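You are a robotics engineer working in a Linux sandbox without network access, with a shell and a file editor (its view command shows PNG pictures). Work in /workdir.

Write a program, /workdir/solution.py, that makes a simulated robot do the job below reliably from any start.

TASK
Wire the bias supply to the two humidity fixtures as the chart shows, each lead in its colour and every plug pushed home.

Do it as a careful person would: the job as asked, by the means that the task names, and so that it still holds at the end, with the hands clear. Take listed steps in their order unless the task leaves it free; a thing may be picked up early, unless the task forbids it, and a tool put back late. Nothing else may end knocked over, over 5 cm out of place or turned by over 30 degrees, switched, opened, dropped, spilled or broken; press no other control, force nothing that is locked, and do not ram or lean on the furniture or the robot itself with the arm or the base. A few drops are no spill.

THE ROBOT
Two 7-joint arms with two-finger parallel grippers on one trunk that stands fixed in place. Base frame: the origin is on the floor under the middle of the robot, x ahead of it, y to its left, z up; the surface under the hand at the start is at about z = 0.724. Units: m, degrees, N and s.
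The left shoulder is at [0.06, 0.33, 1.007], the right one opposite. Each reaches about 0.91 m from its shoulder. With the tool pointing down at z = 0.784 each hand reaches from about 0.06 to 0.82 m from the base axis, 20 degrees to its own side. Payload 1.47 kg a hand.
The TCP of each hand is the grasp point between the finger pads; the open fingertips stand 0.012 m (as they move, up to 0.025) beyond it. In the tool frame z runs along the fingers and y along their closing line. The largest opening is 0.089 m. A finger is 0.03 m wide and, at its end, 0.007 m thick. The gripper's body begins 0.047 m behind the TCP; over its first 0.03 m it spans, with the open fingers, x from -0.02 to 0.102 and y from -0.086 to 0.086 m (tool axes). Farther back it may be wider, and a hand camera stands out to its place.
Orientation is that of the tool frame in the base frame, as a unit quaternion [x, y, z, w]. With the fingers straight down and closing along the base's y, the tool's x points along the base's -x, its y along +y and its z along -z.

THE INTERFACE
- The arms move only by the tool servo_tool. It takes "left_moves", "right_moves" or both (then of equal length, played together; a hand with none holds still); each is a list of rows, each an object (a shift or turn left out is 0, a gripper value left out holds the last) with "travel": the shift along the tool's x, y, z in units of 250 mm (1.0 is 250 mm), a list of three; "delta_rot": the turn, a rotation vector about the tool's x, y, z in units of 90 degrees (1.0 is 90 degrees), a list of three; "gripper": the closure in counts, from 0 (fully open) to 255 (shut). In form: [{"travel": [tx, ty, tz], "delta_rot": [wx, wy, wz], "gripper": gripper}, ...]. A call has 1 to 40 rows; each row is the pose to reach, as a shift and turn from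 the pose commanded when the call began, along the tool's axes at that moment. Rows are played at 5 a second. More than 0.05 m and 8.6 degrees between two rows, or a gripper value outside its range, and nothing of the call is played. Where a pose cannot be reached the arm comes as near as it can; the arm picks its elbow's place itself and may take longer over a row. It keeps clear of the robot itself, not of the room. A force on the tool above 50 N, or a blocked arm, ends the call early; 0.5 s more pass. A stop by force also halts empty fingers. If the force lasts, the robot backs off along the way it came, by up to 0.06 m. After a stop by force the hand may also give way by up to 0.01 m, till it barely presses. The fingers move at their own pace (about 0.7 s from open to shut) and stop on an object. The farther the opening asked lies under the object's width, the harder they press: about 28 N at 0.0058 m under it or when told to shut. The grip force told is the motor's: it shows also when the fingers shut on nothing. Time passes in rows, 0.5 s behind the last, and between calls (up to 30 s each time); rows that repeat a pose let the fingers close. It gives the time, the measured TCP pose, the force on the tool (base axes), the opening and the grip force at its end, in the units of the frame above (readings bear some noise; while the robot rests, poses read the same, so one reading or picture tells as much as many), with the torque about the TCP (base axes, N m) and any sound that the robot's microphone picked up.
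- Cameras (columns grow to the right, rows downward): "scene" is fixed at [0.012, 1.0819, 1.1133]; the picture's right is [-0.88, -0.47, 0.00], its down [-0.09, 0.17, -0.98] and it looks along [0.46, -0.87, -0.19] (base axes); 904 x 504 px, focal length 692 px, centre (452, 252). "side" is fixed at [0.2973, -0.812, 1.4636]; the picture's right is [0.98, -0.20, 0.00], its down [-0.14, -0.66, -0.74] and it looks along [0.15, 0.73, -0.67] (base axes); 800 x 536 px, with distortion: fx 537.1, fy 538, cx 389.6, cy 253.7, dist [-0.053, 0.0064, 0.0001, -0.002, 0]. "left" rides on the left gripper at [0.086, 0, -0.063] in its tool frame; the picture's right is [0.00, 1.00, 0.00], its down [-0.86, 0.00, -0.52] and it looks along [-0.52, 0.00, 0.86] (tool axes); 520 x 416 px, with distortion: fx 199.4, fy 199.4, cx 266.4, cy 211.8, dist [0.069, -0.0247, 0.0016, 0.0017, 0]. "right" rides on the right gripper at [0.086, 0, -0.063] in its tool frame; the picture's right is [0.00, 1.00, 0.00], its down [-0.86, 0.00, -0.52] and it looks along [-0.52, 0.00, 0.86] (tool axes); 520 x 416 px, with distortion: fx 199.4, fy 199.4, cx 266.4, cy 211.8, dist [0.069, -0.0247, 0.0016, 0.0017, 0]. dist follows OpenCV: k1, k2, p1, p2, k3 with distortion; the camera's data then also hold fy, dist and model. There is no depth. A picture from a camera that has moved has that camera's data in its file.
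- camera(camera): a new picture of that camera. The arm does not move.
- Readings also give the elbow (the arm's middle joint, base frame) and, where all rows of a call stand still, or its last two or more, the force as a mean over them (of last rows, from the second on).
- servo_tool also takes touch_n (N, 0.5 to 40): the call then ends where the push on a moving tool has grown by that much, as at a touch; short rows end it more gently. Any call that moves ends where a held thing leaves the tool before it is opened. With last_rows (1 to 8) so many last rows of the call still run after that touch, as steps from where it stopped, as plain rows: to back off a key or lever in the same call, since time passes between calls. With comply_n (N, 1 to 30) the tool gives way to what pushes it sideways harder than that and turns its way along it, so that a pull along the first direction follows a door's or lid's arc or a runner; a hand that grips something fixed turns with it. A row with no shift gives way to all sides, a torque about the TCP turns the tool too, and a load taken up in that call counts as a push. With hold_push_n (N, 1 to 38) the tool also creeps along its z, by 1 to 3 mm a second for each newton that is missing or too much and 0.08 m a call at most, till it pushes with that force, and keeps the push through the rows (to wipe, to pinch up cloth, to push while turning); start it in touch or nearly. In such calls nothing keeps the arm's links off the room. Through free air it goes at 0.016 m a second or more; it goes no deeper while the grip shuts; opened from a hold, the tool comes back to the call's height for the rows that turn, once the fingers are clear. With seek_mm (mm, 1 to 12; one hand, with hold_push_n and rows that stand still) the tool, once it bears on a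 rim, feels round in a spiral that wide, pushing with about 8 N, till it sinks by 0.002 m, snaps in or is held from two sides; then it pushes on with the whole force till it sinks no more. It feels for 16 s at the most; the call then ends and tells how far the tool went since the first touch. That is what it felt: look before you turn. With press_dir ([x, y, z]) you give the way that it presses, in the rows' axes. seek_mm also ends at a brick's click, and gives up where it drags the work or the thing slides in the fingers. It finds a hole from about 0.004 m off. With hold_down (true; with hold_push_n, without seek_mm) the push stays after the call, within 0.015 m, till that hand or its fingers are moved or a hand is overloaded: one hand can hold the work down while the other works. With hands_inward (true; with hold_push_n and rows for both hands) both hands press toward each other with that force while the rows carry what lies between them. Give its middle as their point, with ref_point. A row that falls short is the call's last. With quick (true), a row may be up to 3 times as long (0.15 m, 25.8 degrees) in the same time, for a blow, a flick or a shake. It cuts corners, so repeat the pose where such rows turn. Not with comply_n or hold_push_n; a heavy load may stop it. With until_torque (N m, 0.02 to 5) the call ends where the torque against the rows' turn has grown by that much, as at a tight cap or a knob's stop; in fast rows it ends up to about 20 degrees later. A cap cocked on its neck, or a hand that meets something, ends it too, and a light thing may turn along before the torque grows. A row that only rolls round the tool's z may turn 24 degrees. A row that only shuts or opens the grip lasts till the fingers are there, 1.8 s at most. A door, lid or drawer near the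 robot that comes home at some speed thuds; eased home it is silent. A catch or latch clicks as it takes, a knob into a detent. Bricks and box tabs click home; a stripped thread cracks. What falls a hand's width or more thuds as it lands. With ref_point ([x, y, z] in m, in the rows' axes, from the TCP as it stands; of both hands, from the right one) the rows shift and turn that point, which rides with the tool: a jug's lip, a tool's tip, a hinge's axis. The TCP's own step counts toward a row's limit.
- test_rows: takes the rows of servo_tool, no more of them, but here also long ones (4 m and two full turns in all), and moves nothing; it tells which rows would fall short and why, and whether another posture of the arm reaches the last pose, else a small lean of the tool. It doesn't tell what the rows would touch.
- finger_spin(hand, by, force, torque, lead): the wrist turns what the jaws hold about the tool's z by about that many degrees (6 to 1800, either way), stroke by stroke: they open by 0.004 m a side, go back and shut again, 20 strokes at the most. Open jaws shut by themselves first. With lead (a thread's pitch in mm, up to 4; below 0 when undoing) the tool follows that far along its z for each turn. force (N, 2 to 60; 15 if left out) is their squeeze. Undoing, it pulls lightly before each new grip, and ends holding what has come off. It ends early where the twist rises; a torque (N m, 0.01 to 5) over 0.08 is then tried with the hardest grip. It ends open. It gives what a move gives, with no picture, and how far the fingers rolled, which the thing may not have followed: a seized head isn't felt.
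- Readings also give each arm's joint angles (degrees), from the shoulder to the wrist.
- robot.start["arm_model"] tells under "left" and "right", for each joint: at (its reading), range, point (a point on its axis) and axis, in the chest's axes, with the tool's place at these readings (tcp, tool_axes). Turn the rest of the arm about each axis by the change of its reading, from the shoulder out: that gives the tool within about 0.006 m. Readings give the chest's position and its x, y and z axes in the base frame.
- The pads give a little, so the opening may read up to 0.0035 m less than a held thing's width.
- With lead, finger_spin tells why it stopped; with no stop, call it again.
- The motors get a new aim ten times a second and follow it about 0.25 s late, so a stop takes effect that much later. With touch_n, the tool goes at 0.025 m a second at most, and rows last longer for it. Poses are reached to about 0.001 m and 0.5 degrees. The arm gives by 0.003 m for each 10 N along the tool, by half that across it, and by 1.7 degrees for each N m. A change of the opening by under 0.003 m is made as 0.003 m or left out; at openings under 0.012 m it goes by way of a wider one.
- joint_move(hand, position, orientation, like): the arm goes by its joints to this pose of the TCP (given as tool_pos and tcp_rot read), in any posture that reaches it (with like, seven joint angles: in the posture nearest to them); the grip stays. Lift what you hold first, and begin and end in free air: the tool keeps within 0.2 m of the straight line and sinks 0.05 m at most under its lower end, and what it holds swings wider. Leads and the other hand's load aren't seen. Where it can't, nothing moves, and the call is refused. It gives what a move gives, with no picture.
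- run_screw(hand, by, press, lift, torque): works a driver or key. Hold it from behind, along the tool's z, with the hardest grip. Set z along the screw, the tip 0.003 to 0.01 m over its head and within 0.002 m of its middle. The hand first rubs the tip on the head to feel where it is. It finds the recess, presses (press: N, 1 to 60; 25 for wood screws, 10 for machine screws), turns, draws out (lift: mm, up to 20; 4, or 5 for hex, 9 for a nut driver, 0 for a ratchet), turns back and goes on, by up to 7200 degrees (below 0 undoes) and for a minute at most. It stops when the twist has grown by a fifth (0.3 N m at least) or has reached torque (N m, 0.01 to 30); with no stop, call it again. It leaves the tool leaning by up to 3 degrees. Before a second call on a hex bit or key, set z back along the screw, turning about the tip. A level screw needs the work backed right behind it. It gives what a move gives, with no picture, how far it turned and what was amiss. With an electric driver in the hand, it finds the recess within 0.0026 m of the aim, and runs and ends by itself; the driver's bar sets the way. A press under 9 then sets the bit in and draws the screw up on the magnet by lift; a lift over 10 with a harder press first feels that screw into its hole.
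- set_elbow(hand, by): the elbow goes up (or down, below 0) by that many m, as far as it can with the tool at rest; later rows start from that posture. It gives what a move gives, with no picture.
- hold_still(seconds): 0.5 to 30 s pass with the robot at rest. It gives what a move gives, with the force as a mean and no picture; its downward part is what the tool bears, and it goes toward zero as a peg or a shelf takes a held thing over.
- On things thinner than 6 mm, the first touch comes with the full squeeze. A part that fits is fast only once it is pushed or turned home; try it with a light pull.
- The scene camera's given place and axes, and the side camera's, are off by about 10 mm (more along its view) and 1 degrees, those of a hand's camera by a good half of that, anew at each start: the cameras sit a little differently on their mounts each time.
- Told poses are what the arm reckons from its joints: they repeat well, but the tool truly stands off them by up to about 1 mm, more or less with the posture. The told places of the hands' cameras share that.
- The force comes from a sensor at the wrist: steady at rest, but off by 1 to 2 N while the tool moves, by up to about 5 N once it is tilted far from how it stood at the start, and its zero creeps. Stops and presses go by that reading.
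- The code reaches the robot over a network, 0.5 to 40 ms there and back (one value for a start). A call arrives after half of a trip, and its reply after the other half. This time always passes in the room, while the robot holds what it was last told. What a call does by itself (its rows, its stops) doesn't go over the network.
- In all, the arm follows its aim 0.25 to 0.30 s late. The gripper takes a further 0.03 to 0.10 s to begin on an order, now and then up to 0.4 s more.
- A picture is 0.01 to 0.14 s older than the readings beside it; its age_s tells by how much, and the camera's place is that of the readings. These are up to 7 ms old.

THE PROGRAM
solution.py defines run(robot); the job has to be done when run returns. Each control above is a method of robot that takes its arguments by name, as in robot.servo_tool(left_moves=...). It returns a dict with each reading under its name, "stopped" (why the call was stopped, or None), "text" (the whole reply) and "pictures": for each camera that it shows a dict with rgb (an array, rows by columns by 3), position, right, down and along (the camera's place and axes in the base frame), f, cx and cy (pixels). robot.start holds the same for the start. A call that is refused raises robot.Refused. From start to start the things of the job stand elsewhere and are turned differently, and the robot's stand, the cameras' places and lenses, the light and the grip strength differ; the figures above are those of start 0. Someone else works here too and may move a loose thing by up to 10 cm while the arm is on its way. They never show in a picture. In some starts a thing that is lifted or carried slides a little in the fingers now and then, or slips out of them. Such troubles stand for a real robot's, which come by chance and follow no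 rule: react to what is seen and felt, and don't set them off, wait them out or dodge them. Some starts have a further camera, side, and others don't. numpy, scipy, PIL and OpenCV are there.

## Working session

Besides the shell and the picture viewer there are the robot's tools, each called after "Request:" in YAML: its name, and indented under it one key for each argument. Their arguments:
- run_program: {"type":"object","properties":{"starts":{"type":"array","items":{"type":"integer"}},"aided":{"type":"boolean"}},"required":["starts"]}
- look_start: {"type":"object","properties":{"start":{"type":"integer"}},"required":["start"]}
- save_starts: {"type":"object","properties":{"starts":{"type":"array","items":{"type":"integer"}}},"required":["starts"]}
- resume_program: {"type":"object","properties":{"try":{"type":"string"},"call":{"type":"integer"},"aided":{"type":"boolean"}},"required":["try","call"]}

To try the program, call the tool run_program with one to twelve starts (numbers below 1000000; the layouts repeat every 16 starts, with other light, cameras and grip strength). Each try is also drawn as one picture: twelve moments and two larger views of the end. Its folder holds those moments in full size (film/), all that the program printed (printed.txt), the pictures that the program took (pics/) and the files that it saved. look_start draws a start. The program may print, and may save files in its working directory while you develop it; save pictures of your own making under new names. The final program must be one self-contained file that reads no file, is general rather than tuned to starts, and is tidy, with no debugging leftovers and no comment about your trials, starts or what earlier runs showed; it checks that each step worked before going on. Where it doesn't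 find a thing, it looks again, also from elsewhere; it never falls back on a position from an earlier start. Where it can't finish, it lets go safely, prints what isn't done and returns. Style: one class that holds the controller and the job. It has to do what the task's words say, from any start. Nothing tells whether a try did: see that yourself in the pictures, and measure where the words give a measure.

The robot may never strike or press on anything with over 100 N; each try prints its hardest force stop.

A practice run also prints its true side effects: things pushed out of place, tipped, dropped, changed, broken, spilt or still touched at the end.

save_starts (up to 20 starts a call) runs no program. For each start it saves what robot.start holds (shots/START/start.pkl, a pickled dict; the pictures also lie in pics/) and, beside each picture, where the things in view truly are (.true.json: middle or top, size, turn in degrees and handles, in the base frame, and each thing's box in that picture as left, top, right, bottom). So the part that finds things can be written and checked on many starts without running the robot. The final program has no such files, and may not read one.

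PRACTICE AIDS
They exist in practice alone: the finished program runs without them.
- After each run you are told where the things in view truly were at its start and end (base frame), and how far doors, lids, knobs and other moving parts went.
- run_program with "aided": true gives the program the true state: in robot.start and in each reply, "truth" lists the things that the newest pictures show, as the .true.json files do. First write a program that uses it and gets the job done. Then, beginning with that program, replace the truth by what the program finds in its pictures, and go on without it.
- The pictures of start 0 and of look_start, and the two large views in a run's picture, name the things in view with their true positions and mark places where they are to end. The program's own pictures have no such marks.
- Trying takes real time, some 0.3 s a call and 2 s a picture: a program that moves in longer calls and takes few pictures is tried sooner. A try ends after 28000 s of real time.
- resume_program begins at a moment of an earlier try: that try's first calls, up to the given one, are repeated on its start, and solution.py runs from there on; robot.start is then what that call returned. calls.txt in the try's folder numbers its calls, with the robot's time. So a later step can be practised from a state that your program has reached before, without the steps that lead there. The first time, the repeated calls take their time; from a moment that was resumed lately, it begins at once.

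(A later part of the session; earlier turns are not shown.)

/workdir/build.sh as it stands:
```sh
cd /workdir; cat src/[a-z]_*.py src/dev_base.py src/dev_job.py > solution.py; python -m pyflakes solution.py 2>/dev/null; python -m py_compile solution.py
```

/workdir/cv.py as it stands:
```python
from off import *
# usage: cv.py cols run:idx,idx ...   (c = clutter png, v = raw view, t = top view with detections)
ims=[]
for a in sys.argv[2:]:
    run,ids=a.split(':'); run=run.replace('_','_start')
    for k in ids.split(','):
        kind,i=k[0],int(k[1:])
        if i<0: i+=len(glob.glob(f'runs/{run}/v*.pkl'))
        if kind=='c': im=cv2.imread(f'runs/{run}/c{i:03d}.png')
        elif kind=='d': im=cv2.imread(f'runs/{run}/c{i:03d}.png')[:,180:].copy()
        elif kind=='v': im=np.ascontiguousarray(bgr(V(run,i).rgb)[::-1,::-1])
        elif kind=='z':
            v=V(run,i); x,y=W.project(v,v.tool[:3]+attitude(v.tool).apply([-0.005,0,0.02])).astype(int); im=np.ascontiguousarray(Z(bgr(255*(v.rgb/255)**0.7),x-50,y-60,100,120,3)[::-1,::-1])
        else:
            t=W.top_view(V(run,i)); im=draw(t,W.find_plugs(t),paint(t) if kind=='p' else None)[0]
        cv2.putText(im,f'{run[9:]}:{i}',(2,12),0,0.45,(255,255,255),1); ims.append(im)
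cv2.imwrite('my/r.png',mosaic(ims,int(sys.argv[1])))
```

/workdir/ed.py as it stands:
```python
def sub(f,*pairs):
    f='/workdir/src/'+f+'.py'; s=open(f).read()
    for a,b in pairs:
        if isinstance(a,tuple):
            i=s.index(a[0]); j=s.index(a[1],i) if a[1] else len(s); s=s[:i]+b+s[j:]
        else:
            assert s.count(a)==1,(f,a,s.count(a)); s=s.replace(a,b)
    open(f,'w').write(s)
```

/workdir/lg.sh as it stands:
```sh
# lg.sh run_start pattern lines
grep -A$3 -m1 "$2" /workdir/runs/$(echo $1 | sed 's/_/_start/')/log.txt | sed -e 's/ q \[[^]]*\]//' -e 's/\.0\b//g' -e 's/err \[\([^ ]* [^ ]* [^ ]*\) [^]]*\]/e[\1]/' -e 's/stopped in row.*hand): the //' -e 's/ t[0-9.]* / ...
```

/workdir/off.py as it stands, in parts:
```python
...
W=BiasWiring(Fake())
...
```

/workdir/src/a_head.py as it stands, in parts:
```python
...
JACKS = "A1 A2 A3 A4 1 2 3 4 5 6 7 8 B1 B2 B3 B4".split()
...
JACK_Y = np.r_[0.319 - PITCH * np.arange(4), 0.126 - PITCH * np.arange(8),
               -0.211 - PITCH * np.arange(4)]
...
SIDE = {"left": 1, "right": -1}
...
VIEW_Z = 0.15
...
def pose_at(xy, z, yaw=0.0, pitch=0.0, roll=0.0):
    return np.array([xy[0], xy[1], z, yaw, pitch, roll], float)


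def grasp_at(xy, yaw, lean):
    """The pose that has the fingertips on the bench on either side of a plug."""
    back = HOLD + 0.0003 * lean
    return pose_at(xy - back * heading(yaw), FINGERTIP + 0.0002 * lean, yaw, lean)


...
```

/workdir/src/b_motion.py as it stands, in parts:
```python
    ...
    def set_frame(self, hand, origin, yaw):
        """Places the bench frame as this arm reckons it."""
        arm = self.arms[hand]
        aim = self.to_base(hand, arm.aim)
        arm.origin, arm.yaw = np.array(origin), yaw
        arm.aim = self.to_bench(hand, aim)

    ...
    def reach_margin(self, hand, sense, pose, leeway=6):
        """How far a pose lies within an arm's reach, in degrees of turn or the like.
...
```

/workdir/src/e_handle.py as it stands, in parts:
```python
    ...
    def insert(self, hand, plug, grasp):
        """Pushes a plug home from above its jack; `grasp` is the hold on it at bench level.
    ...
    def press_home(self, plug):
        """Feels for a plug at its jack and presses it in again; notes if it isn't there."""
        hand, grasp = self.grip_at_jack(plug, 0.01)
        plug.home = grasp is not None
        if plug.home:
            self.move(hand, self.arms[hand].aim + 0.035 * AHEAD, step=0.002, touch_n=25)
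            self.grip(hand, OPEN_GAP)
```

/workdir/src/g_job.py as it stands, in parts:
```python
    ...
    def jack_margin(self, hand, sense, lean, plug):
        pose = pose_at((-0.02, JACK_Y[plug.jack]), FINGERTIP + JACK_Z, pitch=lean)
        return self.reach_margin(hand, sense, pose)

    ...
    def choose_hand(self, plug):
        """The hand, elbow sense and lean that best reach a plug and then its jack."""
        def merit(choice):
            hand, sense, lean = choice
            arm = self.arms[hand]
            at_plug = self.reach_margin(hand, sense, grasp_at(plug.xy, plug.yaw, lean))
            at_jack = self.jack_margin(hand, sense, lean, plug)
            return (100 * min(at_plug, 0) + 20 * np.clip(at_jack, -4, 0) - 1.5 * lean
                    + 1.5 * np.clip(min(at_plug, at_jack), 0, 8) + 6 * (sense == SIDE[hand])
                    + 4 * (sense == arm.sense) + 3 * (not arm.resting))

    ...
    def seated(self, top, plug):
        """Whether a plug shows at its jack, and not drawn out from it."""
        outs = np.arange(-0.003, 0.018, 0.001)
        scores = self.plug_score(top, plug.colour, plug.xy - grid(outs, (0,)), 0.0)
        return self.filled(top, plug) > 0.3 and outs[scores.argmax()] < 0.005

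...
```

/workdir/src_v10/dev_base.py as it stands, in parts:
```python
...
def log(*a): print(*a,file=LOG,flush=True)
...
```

View /workdir/my/r.png

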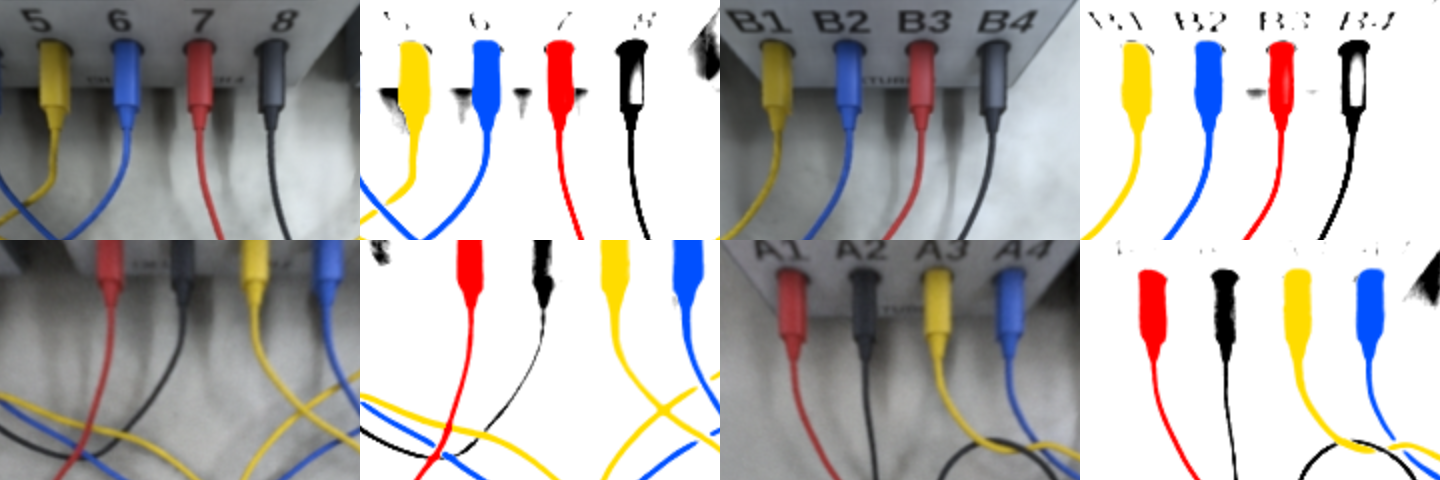

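View /workdir/shots/101/pics/000_side.png

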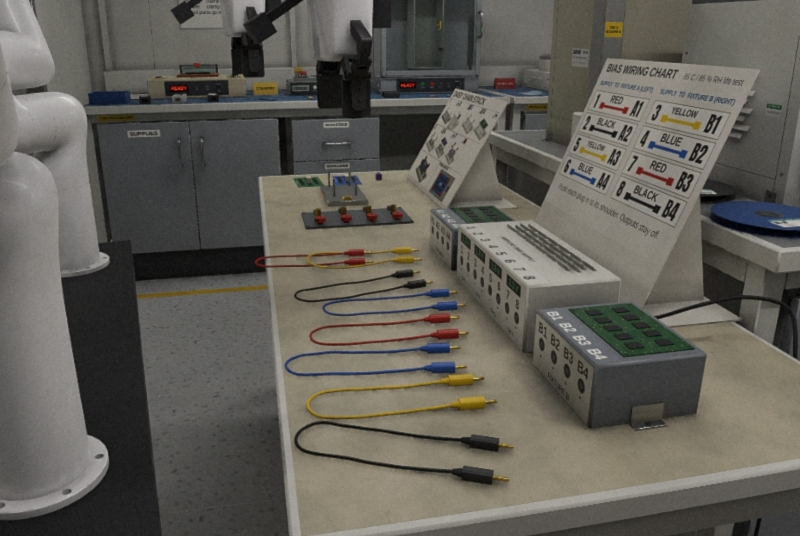

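```bash
cd /workdir && cat > /tmp/e2.py <<'E'
import sys; sys.path.insert(0,'/workdir')
from ed import sub
sub('g_job',("pose_at((0.03, y), VIEW_Z, pitch=8)","pose_at((-0.02, y), VIEW_Z, pitch=5)"),
("np.arange(-0.003, 0.018, 0.001)","np.arange(-0.004, 0.018, 0.001)"),("argmax()] < 0.005","argmax()] < 0.0025"))
sub('dev_job',("a[1],None if r","a[1:],None if r"),
("    def seated(s","    def press_home(s,p):\n        super().press_home(p); log('CHECK pressed',JACKS[p.jack],p.home)\n    def seated(s"))
E
python /tmp/e2.py && sh build.sh && python mock.py 0.2 010_32 010_20 2>&1 | cut -c1-300 | tail -30
cat > t_far.py <<'E'
from off import *
for org,yaw in (((0.737,-0.116,0.72),-10.2),((0.733,-0.066,0.72),7.8),((0.719,-0.058,0.72),13.4),((0.605,-0.181,0.72),-11.7)):
    for h in SIDE: W.set_frame(h,org,yaw); W.arms[h].sense=SIDE[h]; W.arms[h].resting=True
    print(org,yaw)
    for j in range(16):
        o=[]
        for dx,dy,pyaw in ((-0.08,0,0),(-0.15,0.12,-60),(-0.15,-0.12,60),(-0.18,-0.25,80),(-0.18,0.2,-90)):
            p=SimpleNamespace(jack=j,xy=np.array([dx,np.clip(JACK_Y[j]+dy,-.4,.4)]),yaw=pyaw); c=W.choose_hand(p)
            o.append(f"{c[0][0]}{c[1]:+d} L{c[2]:<2d} {W.reach_margin(c[0],c[1],grasp_at(p.xy,p.yaw,c[2])):3.0f}/{W.jack_margin(*c,p):3.0f}")
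        if j in (0,3,4,5,6,7,12,15): print(' ',JACKS[j].ljust(2),' | '.join(o))
E
python t_far.py
```

```text
bla>2 blu>A4* yel>5** red>7* blu>4** bla>B4 yel>B1** red>1 bla>8 bla>A2 blu>A4 red>A1 yel>A3** Not done: the black plug for jack 2.
Not done: the yellow plug for jack A3.
Not done: the blue plug for jack A4.
Not done: the blue plug for jack 6.
Not done: the red plug for jack B3.
010_32 18
blu>6 bla>2* yel>5* red>A1 red>B3 bla>8 yel>B1** blu>B2** bla>8* bla>8 red>7 blu>4 blu>6* yel>A3** Not done: the red plug for jack A1.
Not done: the yellow plug for jack 5.
Not done: the yellow plug for jack B1.
Not done: the blue plug for jack 4.
Not done: the blue plug for jack B2.
Not done: the red plug for jack 7.
010_20 12
(0.737, -0.116, 0.72) -10.2
  A1 l+1 L8   26/  8 | l-1 L8   50/  8 | l+1 L8   47/  8 | l+1 L8   32/  8 | l-1 L8   53/  8
  A4 l+1 L8   32/  4 | l-1 L8   54/  4 | l+1 L8   32/  4 | l+1 L8    9/  4 | l-1 L8   53/  4
  1  l+1 L16  38/ 10 | l-1 L12  59/  0 | l+1 L16  15/ 10 | r+1 L0   89/-21 | l-1 L12  56/  0
  2  r-1 L12  27/  5 | l-1 L12  58/ -3 | r-1 L12   6/  5 | r+1 L0   94/-19 | l-1 L12  58/ -3
  3  r-1 L8   31/  8 | r-1 L4    3/  2 | r-1 L4    3/  2 | r+1 L0   98/-16 | l-1 L0   57/-25
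  4  r-1 L4   33/ 10 | r-1 L4   14/ 10 | r-1 L0    1/  4 | r+1 L0   94/-14 | l-1 L0   55/-30
  B1 r-1 L0   46/ 36 | r-1 L0   70/ 36 | r+1 L0   95/ 15 | r+1 L0   93/ 15 | r-1 L0   62/ 36
  B4 r-1 L0   36/ 29 | r-1 L0   87/ 29 | r+1 L0   92/ 27 | r+1 L0   93/ 27 | r-1 L0   85/ 29
(0.733, -0.066, 0.72) 7.8
  A1 l+1 L0   51/ 38 | l-1 L0   91/ 11 | l+1 L0   67/ 38 | l+1 L0   43/ 38 | l-1 L0   88/ 11
  A4 l+1 L0   48/ 23 | l-1 L8   86/  0 | l+1 L0   41/ 23 | l+1 L0   11/ 23 | l-1 L8   86/  0
  1  l+1 L0   30/  7 | l+1 L0    3/  7 | l+1 L0   17/  7 | r+1 L0   75/-13 | l-1 L0   95/-14
  2  l+1 L4   28/  5 | l+1 L4    6/  5 | l+1 L4    4/  5 | r+1 L16  79/ -3 | l-1 L0   96/-18
  3  r-1 L8   36/ 10 | r-1 L8   23/ 10 | r+1 L12  75/  0 | r+1 L12  77/  0 | r-1 L4    4/  3
  4  r-1 L4   34/  8 | r-1 L4   31/  8 | r+1 L0   64/  1 | r+1 L0   74/  1 | r-1 L4   17/  8
  B1 r-1 L0   23/ 11 | r-1 L0   62/ 11 | r+1 L0   55/ 11 | r+1 L0   55/ 11 | r-1 L0   65/ 11
  B4 r-1 L0   11/  4 | r-1 L0   65/  4 | r+1 L0   45/  5 | r+1 L0   55/  5 | r-1 L0   74/  4
(0.719, -0.058, 0.72) 13.4
  A1 l+1 L0   62/ 53 | l-1 L0   78/ 10 | l+1 L0   76/ 53 | l+1 L0   45/ 53 | l-1 L0   68/ 10
  A4 l+1 L0   59/ 36 | l+1 L0    7/ 36 | l+1 L0   45/ 36 | l+1 L0   10/ 36 | l-1 L16  62/ -2
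  1  l+1 L0   38/ 17 | l+1 L0   14/ 17 | l+1 L0   19/ 17 | r+1 L16  77/  0 | l-1 L0   80/-17
  2  l+1 L0   29/  8 | l+1 L0   16/  8 | l+1 L0    7/  8 | r+1 L8   75/  1 | l-1 L0   87/-22
  3  r-1 L4   36/  9 | r-1 L4   35/  9 | r+1 L0   64/  2 | r+1 L0   72/  2 | r-1 L4    8/  9
  4  r-1 L0   32/  6 | r-1 L0   41/  6 | r+1 L0   64/  6 | r+1 L0   69/  6 | r-1 L0   23/  6
  B1 r-1 L0   17/  8 | r-1 L0   64/  8 | r+1 L0   46/  8 | r+1 L0   44/  8 | r-1 L0   70/  8
  B4 r+1 L4   31/  5 | r-1 L8   71/  1 | r+1 L4   35/  5 | r+1 L4   41/  5 | r-1 L8   74/  1
(0.605, -0.181, 0.72) -11.7
  A1 l+1 L0   41/ 33 | l-1 L0   91/ 20 | l+1 L0   75/ 33 | l+1 L0   60/ 33 | l-1 L0   95/ 20
  A4 l+1 L0   49/ 27 | l-1 L0   90/  7 | l+1 L0   56/ 27 | l+1 L0   32/ 27 | l-1 L0   95/  7
  1  l+1 L0   41/ 16 | r-1 L0   32/ 38 | l+1 L0   36/ 16 | l+1 L0    7/ 16 | l-1 L12  95/  1
  2  l+1 L0   34/ 10 | r-1 L0   46/ 46 | l+1 L0   26/ 10 | r+1 L0   46/ -6 | r-1 L0   12/ 46
  3  r-1 L0   73/ 54 | r-1 L0   60/ 54 | r-1 L0   12/ 54 | r+1 L4   40/ -1 | r-1 L0   26/ 54
  4  r-1 L0   72/ 62 | r-1 L0   71/ 62 | r-1 L0    8/ 62 | r+1 L0   41/  3 | r-1 L0   40/ 62
  B1 r-1 L0   49/ 44 | r-1 L0   68/ 44 | r+1 L0   56/ 33 | r+1 L0   54/ 33 | r-1 L0   76/ 44
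  B4 r-1 L0   34/ 31 | r-1 L0   54/ 31 | r+1 L0   64/ 46 | r+1 L0   54/ 46 | r-1 L0   54/ 31
```

```bash
cd /workdir && sed -i 's/- 1.5 \* lean$/- 2 * lean/' src/g_job.py && grep -n "\* lean" src/g_job.py && sh build.sh
```

```text
21:            return (100 * min(at_plug, 0) + 20 * np.clip(at_jack, -4, 0) - 2 * lean
```

Request:
run_program:
  starts: [101,128,125,107,100,105,111,133]

```text
start 101: the program ran to its end; ended at 956 s after 496 calls; force stops 0; side effects: none; picture: runs/014_start101/film.png
truly, at the start (base frame, m): red test lead middle [0.461, 0.24, 0.728]; red banana plug middle [0.582, 0.23, 0.732], turned -108.0 degrees; red banana plug middle [0.565, 0.177, 0.732], turned -108.0 degrees; black test lead middle [0.498, 0.057, 0.728]; black banana plug middle [0.622, 0.084, 0.732], turned -91.0 degrees; black banana plug middle [0.621, 0.028, 0.732], turned -91.0 degrees; yellow test lead middle [0.549, 0.21, 0.73]; yellow banana plug middle [0.673, 0.208, 0.732], turned -108.0 degrees; yellow banana plug middle [0.656, 0.155, 0.732], turned -108.0 degrees; blue test lead middle [0.519, -0.025, 0.729]; blue banana plug middle [0.64, -0.026, 0.732], turned -104.0 degrees; blue banana plug middle [0.626, -0.08, 0.732], turned -104.0 degrees; yellow test lead middle [0.414, -0.298, 0.729]; yellow banana plug middle [0.535, -0.299, 0.732], turned -104.0 degrees; yellow banana plug middle [0.521, -0.354, 0.732], turned -104.0 degrees; blue test lead middle [0.421, -0.195, 0.728]
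truly, at the end (base frame, m): red test lead middle [0.605, 0.135, 0.752]; red banana plug middle [0.722, 0.21, 0.768], turned -101.0 degrees; red banana plug middle [0.688, 0.02, 0.768], turned 80.0 degrees; black test lead middle [0.588, 0.102, 0.743]; black banana plug middle [0.715, 0.175, 0.768], turned -100.0 degrees; black banana plug middle [0.68, -0.015, 0.768], turned -100.0 degrees; yellow test lead middle [0.595, 0.009, 0.75]; yellow banana plug middle [0.661, -0.121, 0.768], turned -100.0 degrees; yellow banana plug middle [0.708, 0.139, 0.768], turned -100.0 degrees; blue test lead middle [0.59, -0.01, 0.746]; blue banana plug middle [0.703, 0.104, 0.768], turned -100.0 degrees; blue banana plug middle [0.655, -0.157, 0.768], turned -101.0 degrees; yellow test lead middle [0.56, -0.165, 0.753]; yellow banana plug middle [0.675, -0.051, 0.768], turned -100.0 degrees; yellow banana plug middle [0.627, -0.311, 0.768], turned -101.0 degrees; blue test lead middle [0.546, -0.196, 0.748]

start 128: the program ran to its end; ended at 804 s after 435 calls; force stops 0; side effects: none; picture: runs/014_start128/film.png
truly, at the start (base frame, m): red test lead middle [0.512, 0.209, 0.719]; red banana plug middle [0.586, 0.306, 0.722], turned -51.0 degrees; red banana plug middle [0.621, 0.262, 0.722], turned -51.0 degrees; black test lead middle [0.489, 0.106, 0.719]; black banana plug middle [0.618, 0.098, 0.722], turned -99.0 degrees; black banana plug middle [0.597, 0.046, 0.722], turned -106.0 degrees; yellow test lead middle [0.469, 0.144, 0.721]; yellow banana plug middle [0.582, 0.188, 0.722], turned -74.0 degrees; yellow banana plug middle [0.593, 0.15, 0.722], turned -79.0 degrees; blue test lead middle [0.515, -0.031, 0.719]; blue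 banana plug middle [0.63, 0.009, 0.722], turned -85.0 degrees; blue banana plug middle [0.635, -0.047, 0.722], turned -85.0 degrees; yellow test lead middle [0.593, -0.377, 0.719]; yellow banana plug middle [0.692, -0.308, 0.722], turned -69.0 degrees; yellow banana plug middle [0.712, -0.361, 0.722], turned -69.0 degrees; blue test lead middle [0.507, -0.265, 0.719]
truly, at the end (base frame, m): red test lead middle [0.584, 0.137, 0.74]; red banana plug middle [0.677, 0.248, 0.758], turned -82.0 degrees; red banana plug middle [0.703, 0.057, 0.758], turned -82.0 degrees; black test lead middle [0.583, 0.101, 0.733]; black banana plug middle [0.681, 0.212, 0.758], turned -82.0 degrees; black banana plug middle [0.708, 0.021, 0.758], turned -82.0 degrees; yellow test lead middle [0.632, 0.037, 0.748]; yellow banana plug middle [0.687, 0.176, 0.758], turned 98.0 degrees; yellow banana plug middle [0.722, -0.086, 0.758], turned 97.0 degrees; blue test lead middle [0.619, -0.003, 0.738]; blue banana plug middle [0.692, 0.141, 0.758], turned -82.0 degrees; blue banana plug middle [0.727, -0.122, 0.758], turned -83.0 degrees; yellow test lead middle [0.64, -0.16, 0.742]; yellow banana plug middle [0.712, -0.015, 0.758], turned -83.0 degrees; yellow banana plug middle [0.748, -0.277, 0.758], turned -82.0 degrees; blue test lead middle [0.636, -0.195, 0.737]

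start 125: the program ran to its end; ended at 1067 s after 576 calls; force stops 0; side effects: none; picture: runs/014_start125/film.png
truly, at the start (base frame, m): red test lead middle [0.436, 0.233, 0.732]; red banana plug middle [0.536, 0.302, 0.736], turned -69.0 degrees; red banana plug middle [0.556, 0.25, 0.736], turned -69.0 degrees; black test lead middle [0.446, -0.049, 0.732]; black banana plug middle [0.547, 0.029, 0.736], turned -65.0 degrees; black banana plug middle [0.57, -0.022, 0.736], turned -65.0 degrees; yellow test lead middle [0.499, 0.058, 0.732]; yellow banana plug middle [0.598, 0.133, 0.736], turned -66.0 degrees; yellow banana plug middle [0.621, 0.082, 0.736], turned -66.0 degrees; blue test lead middle [0.494, -0.144, 0.733]; blue banana plug middle [0.585, -0.064, 0.736], turned -62.0 degrees; blue banana plug middle [0.612, -0.113, 0.736], turned -59.0 degrees; yellow test lead middle [0.563, -0.477, 0.732]; yellow banana plug middle [0.629, -0.376, 0.736], turned -47.0 degrees; yellow banana plug middle [0.668, -0.416, 0.736], turned -47.0 degrees; blue test lead middle [0.56, -0.369, 0.732]
truly, at the end (base frame, m): red test lead middle [0.552, 0.08, 0.752]; red banana plug middle [0.634, 0.198, 0.772], turned -77.0 degrees; red banana plug middle [0.677, 0.01, 0.772], turned -77.0 degrees; black test lead middle [0.554, 0.045, 0.748]; black banana plug middle [0.642, 0.163, 0.772], turned -77.0 degrees; black banana plug middle [0.686, -0.025, 0.772], turned -77.0 degrees; yellow test lead middle [0.587, -0.023, 0.754]; yellow banana plug middle [0.65, 0.128, 0.772], turned -77.0 degrees; yellow banana plug middle [0.711, -0.13, 0.772], turned -77.0 degrees; blue test lead middle [0.599, -0.058, 0.754]; blue banana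 plug middle [0.659, 0.093, 0.772], turned -76.0 degrees; blue banana plug middle [0.72, -0.165, 0.772], turned -77.0 degrees; yellow test lead middle [0.637, -0.212, 0.757]; yellow banana plug middle [0.695, -0.06, 0.772], turned -77.0 degrees; yellow banana plug middle [0.756, -0.318, 0.772], turned -77.0 degrees; blue test lead middle [0.637, -0.247, 0.749]

start 107: the program ran to its end; ended at 806 s after 457 calls; force stops 0; side effects: none; picture: runs/014_start107/film.png
truly, at the start (base frame, m): red test lead middle [0.408, 0.331, 0.716]; red banana plug middle [0.529, 0.322, 0.719], turned -107.0 degrees; red banana plug middle [0.513, 0.269, 0.719], turned -107.0 degrees; black test lead middle [0.445, 0.009, 0.716]; black banana plug middle [0.546, 0.085, 0.719], turned -66.0 degrees; black banana plug middle [0.569, 0.034, 0.719], turned -66.0 degrees; yellow test lead middle [0.432, 0.164, 0.716]; yellow banana plug middle [0.545, 0.214, 0.719], turned -79.0 degrees; yellow banana plug middle [0.556, 0.16, 0.719], turned -79.0 degrees; blue test lead middle [0.493, -0.065, 0.716]; blue banana plug middle [0.602, -0.012, 0.719], turned -78.0 degrees; blue banana plug middle [0.614, -0.067, 0.719], turned -78.0 degrees; yellow test lead middle [0.544, -0.38, 0.717]; yellow banana plug middle [0.633, -0.299, 0.719], turned -65.0 degrees; yellow banana plug middle [0.66, -0.349, 0.719], turned -65.0 degrees; blue test lead middle [0.54, -0.221, 0.716]
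truly, at the end (base frame, m): red test lead middle [0.555, 0.141, 0.734]; red banana plug middle [0.644, 0.254, 0.755], turned -80.0 degrees; red banana plug middle [0.676, 0.064, 0.755], turned -81.0 degrees; black test lead middle [0.554, 0.105, 0.732]; black banana plug middle [0.65, 0.218, 0.755], turned -80.0 degrees; black banana plug middle [0.681, 0.028, 0.755], turned -81.0 degrees; yellow test lead middle [0.583, 0.036, 0.737]; yellow banana plug middle [0.656, 0.183, 0.755], turned -80.0 degrees; yellow banana plug middle [0.699, -0.078, 0.755], turned -81.0 degrees; blue test lead middle [0.593, 0.002, 0.737]; blue banana plug middle [0.662, 0.147, 0.755], turned -80.0 degrees; blue banana plug middle [0.705, -0.114, 0.755], turned -81.0 degrees; yellow test lead middle [0.619, -0.154, 0.741]; yellow banana plug middle [0.687, -0.007, 0.755], turned -80.0 degrees; yellow banana plug middle [0.731, -0.269, 0.755], turned -81.0 degrees; blue test lead middle [0.617, -0.19, 0.733]

start 100: the program ran to its end; ended at 1071 s after 587 calls; force stops 0; side effects: none; picture: runs/014_start100/film.png
truly, at the start (base frame, m): red test lead middle [0.346, 0.328, 0.724]; red banana plug middle [0.467, 0.317, 0.728], turned -109.0 degrees; red banana plug middle [0.448, 0.264, 0.728], turned -109.0 degrees; black test lead middle [0.397, 0.03, 0.724]; black banana plug middle [0.502, 0.1, 0.728], turned -69.0 degrees; black banana plug middle [0.522, 0.048, 0.728], turned -69.0 degrees; yellow test lead middle [0.354, 0.174, 0.724]; yellow banana plug middle [0.476, 0.197, 0.728], turned -92.0 degrees; yellow banana plug middle [0.474, 0.141, 0.728], turned -93.0 degrees; blue test lead middle [0.458, -0.045, 0.724]; blue banana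 plug middle [0.569, 0.006, 0.728], turned -79.0 degrees; blue banana plug middle [0.579, -0.049, 0.728], turned -79.0 degrees; yellow test lead middle [0.419, -0.385, 0.724]; yellow banana plug middle [0.511, -0.306, 0.728], turned -62.0 degrees; yellow banana plug middle [0.535, -0.357, 0.728], turned -58.0 degrees; blue test lead middle [0.51, -0.362, 0.725]
truly, at the end (base frame, m): red test lead middle [0.51, 0.144, 0.743]; red banana plug middle [0.603, 0.246, 0.764], turned -83.0 degrees; red banana plug middle [0.627, 0.054, 0.764], turned -83.0 degrees; black test lead middle [0.515, 0.087, 0.743]; black banana plug middle [0.607, 0.21, 0.764], turned -82.0 degrees; black banana plug middle [0.631, 0.019, 0.763], turned -83.0 degrees; yellow test lead middle [0.533, 0.031, 0.744]; yellow banana plug middle [0.612, 0.174, 0.764], turned -83.0 degrees; yellow banana plug middle [0.644, -0.089, 0.764], turned -83.0 degrees; blue test lead middle [0.542, -0.004, 0.742]; blue banana plug middle [0.616, 0.139, 0.764], turned -83.0 degrees; blue banana plug middle [0.649, -0.124, 0.764], turned -83.0 degrees; yellow test lead middle [0.58, -0.178, 0.749]; yellow banana plug middle [0.635, -0.017, 0.764], turned -83.0 degrees; yellow banana plug middle [0.668, -0.28, 0.763], turned -83.0 degrees; blue test lead middle [0.576, -0.181, 0.755]

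start 105: the program ran to its end; ended at 973 s after 550 calls; force stops 0; side effects: none; picture: runs/014_start105/film.png
truly, at the start (base frame, m): red test lead middle [0.529, 0.209, 0.713]; red banana plug middle [0.628, 0.279, 0.717], turned -68.0 degrees; red banana plug middle [0.649, 0.227, 0.717], turned -68.0 degrees; black test lead middle [0.37, 0.005, 0.714]; black banana plug middle [0.511, 0.031, 0.717], turned -88.0 degrees; black banana plug middle [0.471, -0.015, 0.717], turned -75.0 degrees; yellow test lead middle [0.431, 0.211, 0.714]; yellow banana plug middle [0.538, 0.148, 0.717], turned -131.0 degrees; yellow banana plug middle [0.499, 0.108, 0.717], turned -134.0 degrees; blue test lead middle [0.366, -0.054, 0.714]; blue banana plug middle [0.486, -0.067, 0.717], turned -108.0 degrees; blue banana plug middle [0.468, -0.119, 0.717], turned -110.0 degrees; yellow test lead middle [0.247, -0.337, 0.713]; yellow banana plug middle [0.356, -0.283, 0.717], turned -77.0 degrees; yellow banana plug middle [0.368, -0.338, 0.717], turned -77.0 degrees; blue test lead middle [0.345, -0.275, 0.716]
truly, at the end (base frame, m): red test lead middle [0.506, 0.081, 0.733]; red banana plug middle [0.626, 0.161, 0.753], turned -99.0 degrees; red banana plug middle [0.596, -0.03, 0.753], turned -99.0 degrees; black test lead middle [0.494, 0.044, 0.728]; black banana plug middle [0.62, 0.125, 0.753], turned -99.0 degrees; black banana plug middle [0.591, -0.065, 0.753], turned -99.0 degrees; yellow test lead middle [0.501, -0.027, 0.731]; yellow banana plug middle [0.615, 0.09, 0.753], turned -99.0 degrees; yellow banana plug middle [0.574, -0.172, 0.753], turned -99.0 degrees; blue test lead middle [0.5, -0.06, 0.73]; blue banana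 plug middle [0.609, 0.054, 0.753], turned -99.0 degrees; blue banana plug middle [0.568, -0.207, 0.753], turned -99.0 degrees; yellow test lead middle [0.475, -0.219, 0.734]; yellow banana plug middle [0.585, -0.101, 0.753], turned -99.0 degrees; yellow banana plug middle [0.544, -0.363, 0.753], turned -99.0 degrees; blue test lead middle [0.463, -0.258, 0.735]

start 111: the program ran to its end; ended at 778 s after 449 calls; force stops 0; side effects: none; picture: runs/014_start111/film.png
truly, at the start (base frame, m): red test lead middle [0.349, 0.084, 0.716]; red banana plug middle [0.467, 0.11, 0.72], turned -91.0 degrees; red banana plug middle [0.466, 0.053, 0.72], turned -91.0 degrees; black test lead middle [0.438, -0.042, 0.716]; black banana plug middle [0.564, -0.027, 0.72], turned -96.0 degrees; black banana plug middle [0.558, -0.083, 0.72], turned -96.0 degrees; yellow test lead middle [0.464, 0.037, 0.716]; yellow banana plug middle [0.573, 0.095, 0.72], turned -75.0 degrees; yellow banana plug middle [0.588, 0.041, 0.72], turned -75.0 degrees; blue test lead middle [0.426, -0.131, 0.716]; blue banana plug middle [0.547, -0.128, 0.72], turned -102.0 degrees; blue banana plug middle [0.536, -0.183, 0.72], turned -102.0 degrees; yellow test lead middle [0.395, -0.478, 0.716]; yellow banana plug middle [0.507, -0.436, 0.72], turned -83.0 degrees; yellow banana plug middle [0.515, -0.491, 0.72], turned -83.0 degrees; blue test lead middle [0.402, -0.361, 0.716]
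truly, at the end (base frame, m): red test lead middle [0.532, 0.005, 0.736]; red banana plug middle [0.645, 0.1, 0.755], turned -94.0 degrees; red banana plug middle [0.63, -0.093, 0.756], turned -94.0 degrees; black test lead middle [0.524, -0.02, 0.731]; black banana plug middle [0.642, 0.064, 0.755], turned -94.0 degrees; black banana plug middle [0.627, -0.128, 0.755], turned -95.0 degrees; yellow test lead middle [0.535, -0.095, 0.735]; yellow banana plug middle [0.64, 0.028, 0.756], turned -94.0 degrees; yellow banana plug middle [0.619, -0.236, 0.756], turned -95.0 degrees; blue test lead middle [0.535, -0.133, 0.735]; blue banana plug middle [0.637, -0.008, 0.756], turned -94.0 degrees; blue banana plug middle [0.616, -0.272, 0.755], turned -95.0 degrees; yellow test lead middle [0.522, -0.291, 0.739]; yellow banana plug middle [0.623, -0.164, 0.755], turned -95.0 degrees; yellow banana plug middle [0.603, -0.428, 0.756], turned -95.0 degrees; blue test lead middle [0.512, -0.325, 0.734]

start 133: the program ran to its end; ended at 891 s after 449 calls; force stops 0; side effects: none; picture: runs/014_start133/film.png
truly, at the start (base frame, m): red test lead middle [0.461, 0.24, 0.722]; red banana plug middle [0.582, 0.23, 0.726], turned -108.0 degrees; red banana plug middle [0.565, 0.177, 0.726], turned -108.0 degrees; black test lead middle [0.498, 0.057, 0.722]; black banana plug middle [0.622, 0.084, 0.726], turned -91.0 degrees; black banana plug middle [0.621, 0.028, 0.726], turned -91.0 degrees; yellow test lead middle [0.549, 0.21, 0.724]; yellow banana plug middle [0.673, 0.208, 0.726], turned -108.0 degrees; yellow banana plug middle [0.656, 0.155, 0.726], turned -108.0 degrees; blue test lead middle [0.519, -0.025, 0.723]; blue banana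 plug middle [0.64, -0.026, 0.726], turned -104.0 degrees; blue banana plug middle [0.626, -0.08, 0.726], turned -104.0 degrees; yellow test lead middle [0.414, -0.298, 0.723]; yellow banana plug middle [0.535, -0.299, 0.726], turned -104.0 degrees; yellow banana plug middle [0.521, -0.354, 0.726], turned -104.0 degrees; blue test lead middle [0.421, -0.195, 0.722]
truly, at the end (base frame, m): red test lead middle [0.6, 0.134, 0.741]; red banana plug middle [0.721, 0.21, 0.762], turned -100.0 degrees; red banana plug middle [0.688, 0.02, 0.762], turned -100.0 degrees; black test lead middle [0.603, 0.074, 0.756]; black banana plug middle [0.716, 0.175, 0.762], turned 80.0 degrees; black banana plug middle [0.681, -0.015, 0.762], turned 80.0 degrees; yellow test lead middle [0.591, 0.024, 0.742]; yellow banana plug middle [0.709, 0.139, 0.762], turned -100.0 degrees; yellow banana plug middle [0.662, -0.121, 0.762], turned -101.0 degrees; blue test lead middle [0.589, -0.01, 0.741]; blue banana plug middle [0.703, 0.104, 0.762], turned -100.0 degrees; blue banana plug middle [0.655, -0.157, 0.762], turned -101.0 degrees; yellow test lead middle [0.561, -0.166, 0.746]; yellow banana plug middle [0.675, -0.051, 0.762], turned -100.0 degrees; yellow banana plug middle [0.628, -0.311, 0.762], turned -100.0 degrees; blue test lead middle [0.545, -0.199, 0.741]
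```

```bash
cd /workdir; python sm.py 014; cat runs/014_*/printed.txt | head; grep -h "^PICK" runs/014_start{101,133,128}/log.txt | grep -v "(0," | tr '\n' ';'
```

```text
== 014_start100
bla>A2 LOST:2:29 S29:2(-115,133,14)c163 pull S30:2(-180,112,12)c0 home S31:A2(-124,196,56)c0 stuck PUTDOWN S33:A2(-180,213,22)c0 home True
red>A1 S37:A1(-138,406,-26)c0 home S38:1(-179,308,-90)c0 PUTDOWN S39:1(-199,208,-44)c0 <#276 stopped in row 5 (right hand): the held thing left the tool; the commanded pose is now the> PUTDOWN S40:1(-211,225,-58)c0 HOIST <#288 pop> home S41:1(-200,168,-68)c61 pull S42:1(-216,210,-66)c0 home True
blu>4 S52:4(-49,-184,-2)c119 pull S55:4(-80,-234,6)c108 pull S57:B2(-91,-176,10)c124 pull S58:B2(-93,-187,-6)c173 pull S59:B2(-99,-180,-4)c212 pull S60:B2(-98,-180,-10)c212 S61:4(-227,-265,-40)c0 home S62:B2(-136,-207,-90)c3 PICKFAIL S63:B2(-135,-207,-90)c1 home True
END 16 real 1971.579 1071.4 pulls 11 grip 28 outs 0
== 014_start101
blu>A4 S22:A4(-49,72,-4)c457 pull S24:A4(-114,85,-4)c0 pull S26:A4(-123,98,2)c0 pull S27:6(-55,17,-2)c0 home S28:A4(-125,130,68)c59 pull S29:A4(-146,73,66)c0 home True
yel>A3 S30:5(-67,253,-8)c5 pull S31:5(-112,319,-30)c0 PICKFAIL S32:A3(-153,277,-44)c0 home S33:5(-107,319,-8)c0 <#242 stopped in row 4 (left hand): the held thing left the tool; the commanded pose is now the> home True
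red>A1 LOST:A1:39 S39:A1(-155,318,-2)c0 nopull S40:1(-158,263,70)c9 home LOST:A1:46 S46:A1(-155,318,-2)c0 HOIST <#302 pop> home S47:A1(-229,280,98)c0 home True
END 16 real 1802.776 955.9 pulls 7 grip 29 outs 0
== 014_start105
blu>A4 S22:6(-125,18,-12)c0 home S23:A4(-106,83,12)c1412 pull S24:A4(-166,22,12)c1267 pull S25:A4(-194,1,14)c1472 HOIST <#145 pop> home S26:A4(-194,86,58)c0 home True
bla>A2 LOST:A2:35 S35:A2(-122,168,-156)c287 nopull S36:2(-142,31,0)c0 pull S37:2(-235,50,-18)c0 home LOST:A2:43 S43:A2(-160,185,-156)c0 HOIST <#283 pop> home S45:A2(-219,197,84)c0 home True
yel>3 S50:B1(-189,-213,22)c70 pull S51:B1(-191,-222,18)c120 pull S52:B1(-192,-222,18)c110 pull S53:B1(-198,-231,18)c82 home S55:3(-208,-144,82)c0 home True
END 16 real 1684.917 972.6 pulls 10 grip 28 outs 5
== 014_start107
END 16 real 1346.575 806.4 pulls 9 grip 28 outs 0
== 014_start111
END 16 real 1375.658 778.4 pulls 8 grip 28 outs 0
== 014_start125
red>7 S27:7(-50,-26,-10)c0 pull S28:7(-50,-26,-10)c0 pull S29:7(-192,-61,-22)c210 pull S30:7(-190,-61,-30)c1680 PICKFAIL S31:B3(-191,-74,-18)c2311 pull S32:B3(-227,-72,-14)c0 home LOST:7:38 S38:7(-190,-60,-28)c0 HOIST <#271 pop> home S39:7(-176,-123,80)c34 home True
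yel>A3 S44:5(-62,209,14)c82 pull S46:A3(-62,264,10)c27 pull S47:5(-117,223,-10)c0 pull S48:A3(-207,289,-2)c0 home S49:5(-222,209,-112)c0 home True
yel>3 S53:B1(-120,-287,28)c31 pull S55:3(-160,-253,36)c1 pull S56:3(-160,-259,30)c18 pull S57:B1(-178,-328,24)c0 home S59:3(-241,-234,148)c0 <#541 thud stopped in row 10 (right hand): the held thing left the tool; the commanded pose is now th> PUTDOWN S60:3(-262,-200,134)c0 home True
END 16 real 1745.931 1067.0 pulls 14 grip 26 outs 0
== 014_start128
END 16 real 1429.316 804.0 pulls 7 grip 28 outs 0
== 014_start133
bla>A2 S27:2(-79,122,10)c0 pull S28:2(-183,108,6)c0 missed stuck PUTDOWN S31:A2(-175,182,70)c0 home S32:2(-206,31,-50)c0 home True
blu>4 S38:B2(-118,-179,-8)c0 home S39:4(-96,-117,52)c0 missed home True
END 16 real 1655.878 890.6 pulls 5 grip 28 outs 0
PICK left 1 (12, np.False_) None;PICK left 1 (12, np.False_) 0.0291;PICK left 1 (4, np.False_) 0.0272;PICK left 1 (4, np.False_) 0.0276;PICK left 1 (4, np.False_) 0.0277;PICK right 1 (12, np.False_) 0.0287;
```

```bash
cd /workdir && sh lg.sh 014_100 "SEEN 39" 9 230; sh lg.sh 014_101 "SEEN 31" 7 200;  sh lg.sh 014_101 "SEEN 33" 14 200; sh lg.sh 014_125 "SEEN 59" 8 230; sh lg.sh 014_100 "SEEN 31" 18 150; sh lg.sh 014_133 "SEEN 28" 22 150
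```

```text
SEEN 39 red->1 at [-199, 208] -44 crowd 0 cord 51
  #273 r [-205.1 213.1 75 -44 0 0] e[-0.3 -0.1 -0.7] gap 20.3/0 F [0.1, -0.2, -0.4]   
  #274 r [-205.1 213.1 26.5 -44 0 0] e[-0.3 0.5 0.3] gap 20.3/0 F [0, 0, 0.2]   
  #275 r [-205.2 213.2 26.6 -44 0 0.1] e[-0.3 0.4 0.2] gap 13.5/29 F [0.1, -0, 0]   
PICK right -1 (0, np.False_) 0.0268
  #276 r [-46 126 202.6 0 0 0] e[-180.6 108.2 -104.5] gap 0/20 F [0.1, 0.2, -0.1]  held thing left the tool; the commanded pose is now the 
PUTDOWN
  #277 r [-226.6 234.2 98.1 -44 0 0.3] e[-0.1 0.1 0] gap 20.8/0 F [0, 0.1, -0.3]   
  #278 r [-226.6 234.2 115 -44 0 0.3] e[-0.7 0.2 -0.3] gap 20.8/0 F [0.1, -0.1, -0.2]   
  #279 r [-196.6 234.2 150 0 -20 0] e[0.6 -0.3 -0] gap 88.9/0 F [-0.1, -0.2, -0.2]   
SEEN 31 yellow->5 at [-112, 319] -30 crowd 0 cord 51
  #207 l [-122.5 324.6 77.4 -27 12 0] e[-0.1 -0.1 -0.7] gap 20.4/0 F [-0, 0.6, -0.4]   
  #208 l [-122.5 324.6 28.9 -27 12 0] e[0.6 0.1 6.7] gap 20.4/0 F [-0, 0.1, 0.4]  force on the tool changed by as much as was asked; the c 
  #209 l [-121.9 324.7 36.1 -27.1 12 0] e[0.2 0.1 -0.5] gap 20.4/0 F [-0.4, 0.3, 0.3]   
PICK left 1 (12, np.False_) None
  #210 l [-121.9 324.8 115 -27.1 12 0.1] e[-0.7 -0.2 -0.4] gap 20.4/0 F [-0.2, 0.6, -0.4]   
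  #211 l [-279.5 430.2 234.8 30.2 0 0] e[-1.4 -0.2 -0.1] gap 88.8/0 F [-0.1, 0.5, -0.3]   
  #212 rest left 1
SEEN 33 yellow->5 at [-107, 319] -8 crowd 0 cord 51
  #236 l [-118.3 320.8 77.4 -8 12 0] e[0.4 -0.7 0] gap 20.4/0 F [-0.2, 0.3, -0.2]   
  #237 l [-118.3 320.8 28.9 -8 12 0] e[-0.7 -0.1 0.1] gap 20.4/0 F [-0.3, 0.5, 0]   
  #238 l [-118.5 320.8 28.9 -8 12 -0.1] e[-0.6 -0.2 0.2] gap 14.1/28 F [-0.2, -0, 0.3]   
PICK left 1 (12, np.False_) 0.0291
  #239 l [-46 -18 130 0 12 0] e[-0.6 0.6 -0.6] gap 14.1/28 F [-0.3, 0.8, -0.3]   
  #240 l [-49.6 -18 73.1 0 12 0] e[-0 -0.1 -0.2] gap 14.1/28 F [-0.3, 0.4, -0.2]   
  #241 l [-49.6 -18 65.1 0 12 0] e[-0.1 -0.4 -0.1] gap 14.1/28 F [-0.5, 0.2, -0.4]   
  #242 l [-27.6 -18 65.1 0 12 0] e[-1.6 0.8 -1.1] gap 14.4/28 F [-1.1, 0.6, -0.1]  held thing left the tool; the commanded pose is now the  
  #243 l [-23.3 -17 66.2 0 12.4 0.2] e[-4.3 -0.7 -2.1] gap 14.4/28 F [-9.9, 3.9, 0.1]   
  #244 l [-17.3 -15.5 68.4 0 13 0.2] e[-6.3 -2.7 -4] gap 14.4/28 F [-12.6, 2.3, -1.9] snap  
  #245 l [-23.6 -18 65.1 0 12 0] e[0.1 0 -0.6] gap 14.4/28 F [-0.5, 0.1, -2]   
PUSH home
  #246 l [-23.6 -18 65.1 0 12 0] e[-0.3 -0.1 0.3] gap 20.7/0 F [-0.2, 0.2, 0]   
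RESULT A3 True
SEEN 59 yellow->3 at [-241, -234] 148 crowd 0 cord 24
  #538 r [-234.2 -238.7 75 148 0 0] e[-0.5 0.2 -0.1] gap 20.7/0 F [0, -0.3, 0]   
  #539 r [-234.2 -238.7 26.5 148 0 0] e[-0.2 0.2 -0.1] gap 20.7/0 F [0.4, -0.2, 0.1]   
  #540 r [-234.3 -238.6 26.5 148 0 0] e[-0.4 0.1 -0.2] gap 13.2/26 F [0.2, 0.1, 0]   
PICK right 1 (0, np.False_) 0.0263
  #541 r [-46 54 130 0 0 0] e[-176.3 -274.5 80.7] gap 0/22 F [0.1, -0.2, -0.1] thud held thing left the tool; the commanded pose is now th 
PUTDOWN
  #542 r [-222.3 -220.5 210.7 138.4 -0.1 -0] e[0.1 0.2 0] gap 20.7/0 F [0.1, -0, -0.1]   
  #543 r [-192.3 -220.5 150 0 -20 0] e[0.1 0.1 -0.4] gap 88.8/0 F [0.3, -0.1, 0.1]   
SEEN 31 black->A2 at [-124, 196] 56 crowd 0 cord 44
  #154 l [-128.3 189.9 75 56 0 0] e[-0 0.4 -0.2] gap 20.3/0 F [-0.1, 0, 0.1]   
  #155 l [-128.3 189.9 26.5 56 0 0] e[-0.3 0.2 -0.1] gap 20.3/0 F [0, 0, 0.1]   
  #156 l [-128.4 189.9 26.5 56 0.1 -0] e[-0.3 0.1 -0] gap 12/28 F [-0.3, 0, 0]   
PICK left 1 (0, np.False_) 0.0264
  #157 l [-46 283 202.6 0 0 0] e[-0.4 -0 -0.4] gap 12/28 F [-0, -0.3, -0.1]   
  #158 l [-45.9 283 70.4 0 0 0] e[-0.1 -0.6 0] gap 12/28 F [-0.2, 0, -0.2]   
  #159 l [-45.9 283 62.4 0 0 0] e[0.1 0.1 0.2] gap 12/27 F [-0.3, -0.3, 0.1]   
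  #160 l [-23.9 283 62.4 0 0 0] e[-8.4 -0.8 -3.8] gap 12/28 F [-13.9, 1.2, -1.1]   
  #161 l [-17.9 283.5 64 0 0.6 0] e[-11.4 -1.4 -7.7] gap 12/27 F [-17.7, 0.6, -5.9]   
  #162 l [-11.9 283.9 63.6 0 1.2 0] e[-5.9 -1.2 -2.2] gap 12/28 F [-11, 1.5, 0.7]   
  #163 l [-5.9 284.6 65.9 0 1.8 0] e[-10.9 -1.9 -4.3] gap 12/28 F [-20.7, 2.4, -0.2]   
  #164 l [0.1 285.6 67.8 0 2.4 0] e[-15.5 -2.8 -6.3] gap 12/28 F [-30.2, 2.9, -0.2]   
  #165 l [6.1 286.9 69.8 0 3 0] e[-21.4 -4.1 -8.3] gap 12/28 F [-41, 4.7, 0.3]   
  #166 l [-45.9 283 62.4 0 0 0] e[0.1 0.4 0.7] gap 12/28 F [0.2, -0.3, 1]   
  #168 view 32 left
PUSH stuck
PUTDOWN
  #169 l [-210 200 130 0 0 0] e[0.2 0.7 0.2] gap 12/28 F [-0.1, -0.2, 0.1]   
SEEN 28 black->2 at [-183, 108] 6 crowd 0 cord 34
  #141 r [-190.9 107.1 75 6 0 0] e[0.3 -0.3 -0.4] gap 21.3/0 F [0.1, -0.1, -0.2]   
  #142 r [-190.9 107.1 26.5 6 0 0] e[0.7 0.2 -0.1] gap 21.3/0 F [-0.1, -0.3, -0.4]   
  #143 r [-190.7 107.2 26.5 6 0 -0.1] e[0.4 0.1 -0.1] gap 12.1/28 F [-0.1, -0.4, -0.4]   
PICK right -1 (0, np.False_) 0.0264
  #144 r [-46 90 180 0 0 0] e[0.5 -0.3 -0.1] gap 12.1/28 F [0.2, 0.1, -0.4]   
  #145 r [-46.1 90.1 70.4 0 0 0] e[-0.1 0.2 -0.6] gap 12.1/28 F [-0, 0.1, -0.5]   
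  #146 r [-46.1 90.1 62.4 0 0 0] e[0.1 0.3 -0.3] gap 12.1/28 F [0, -0.2, -0.3]   
  #147 r [-24.1 90.1 62.4 0 0 0] e[-10 0.6 -0.3] gap 12.1/27 F [-21.1, -10.6, 6]   
  #148 r [-46.1 90.1 62.4 0 0 0] e[0.1 0.2 0.8] gap 12.1/28 F [-0.3, -0.2, -0.9]   
  #150 view 29 right
PUSH missed
  #151 r [-49 90.1 60.1 0 8 0] e[-0.1 0.3 -0.2] gap 12.1/28 F [-0.2, -0.2, -0.4]   
  #152 r [-27 90.1 60.1 0 8 0] e[-5.4 -0.2 -2.8] gap 12.1/27 F [-10.1, -4.6, -0.5]   
  #153 r [-21 88.3 62.1 0 8.6 0] e[-11 1.5 -4.5] gap 12.1/28 F [-19.3, -7, 1]   
  #154 r [-15 85.6 64.7 0 9.2 0] e[-17 4.1 -7.1] gap 12.1/28 F [-25.8, -5.5, -1.7]   
  #155 r [-9 83.5 66.2 0 9.8 0] e[-21.2 6 -8.5] gap 12.1/28 F [-32.5, -5.4, -1.9]   
  #156 r [-3.7 81.5 67.5 0 10.3 0] e[-21.5 7.9 -9.4] gap 12.1/28 F [-29.3, -2.5, -4.4]   
  #157 r [2.3 80.6 67.9 0 10.9 0] e[-21.2 8.5 -8.2] gap 12.1/28 F [-29.1, -1.8, -3.4]   
  #158 r [8.3 79.9 68.7 0 11.5 0] e[-27.2 9.2 -9.1] gap 12.1/28 F [-41.1, -6.9, -0.1]   
  #159 r [-49 90.1 60.1 0 8 0] e[-0.7 -0.1 0] gap 12.1/28 F [-0.3, -0.3, -0.2]   
  #161 view 30 right
PUSH stuck
```

```bash
cd /workdir && python cv.py 5 014_100:c29,c52,c57,c60,c62 014_101:c22,c24,c39,c40,c46 014_105:c22,c23,c35,c43,c50 014_125:c27,c28,c29,c30,c38
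```

```text
(no output)
```

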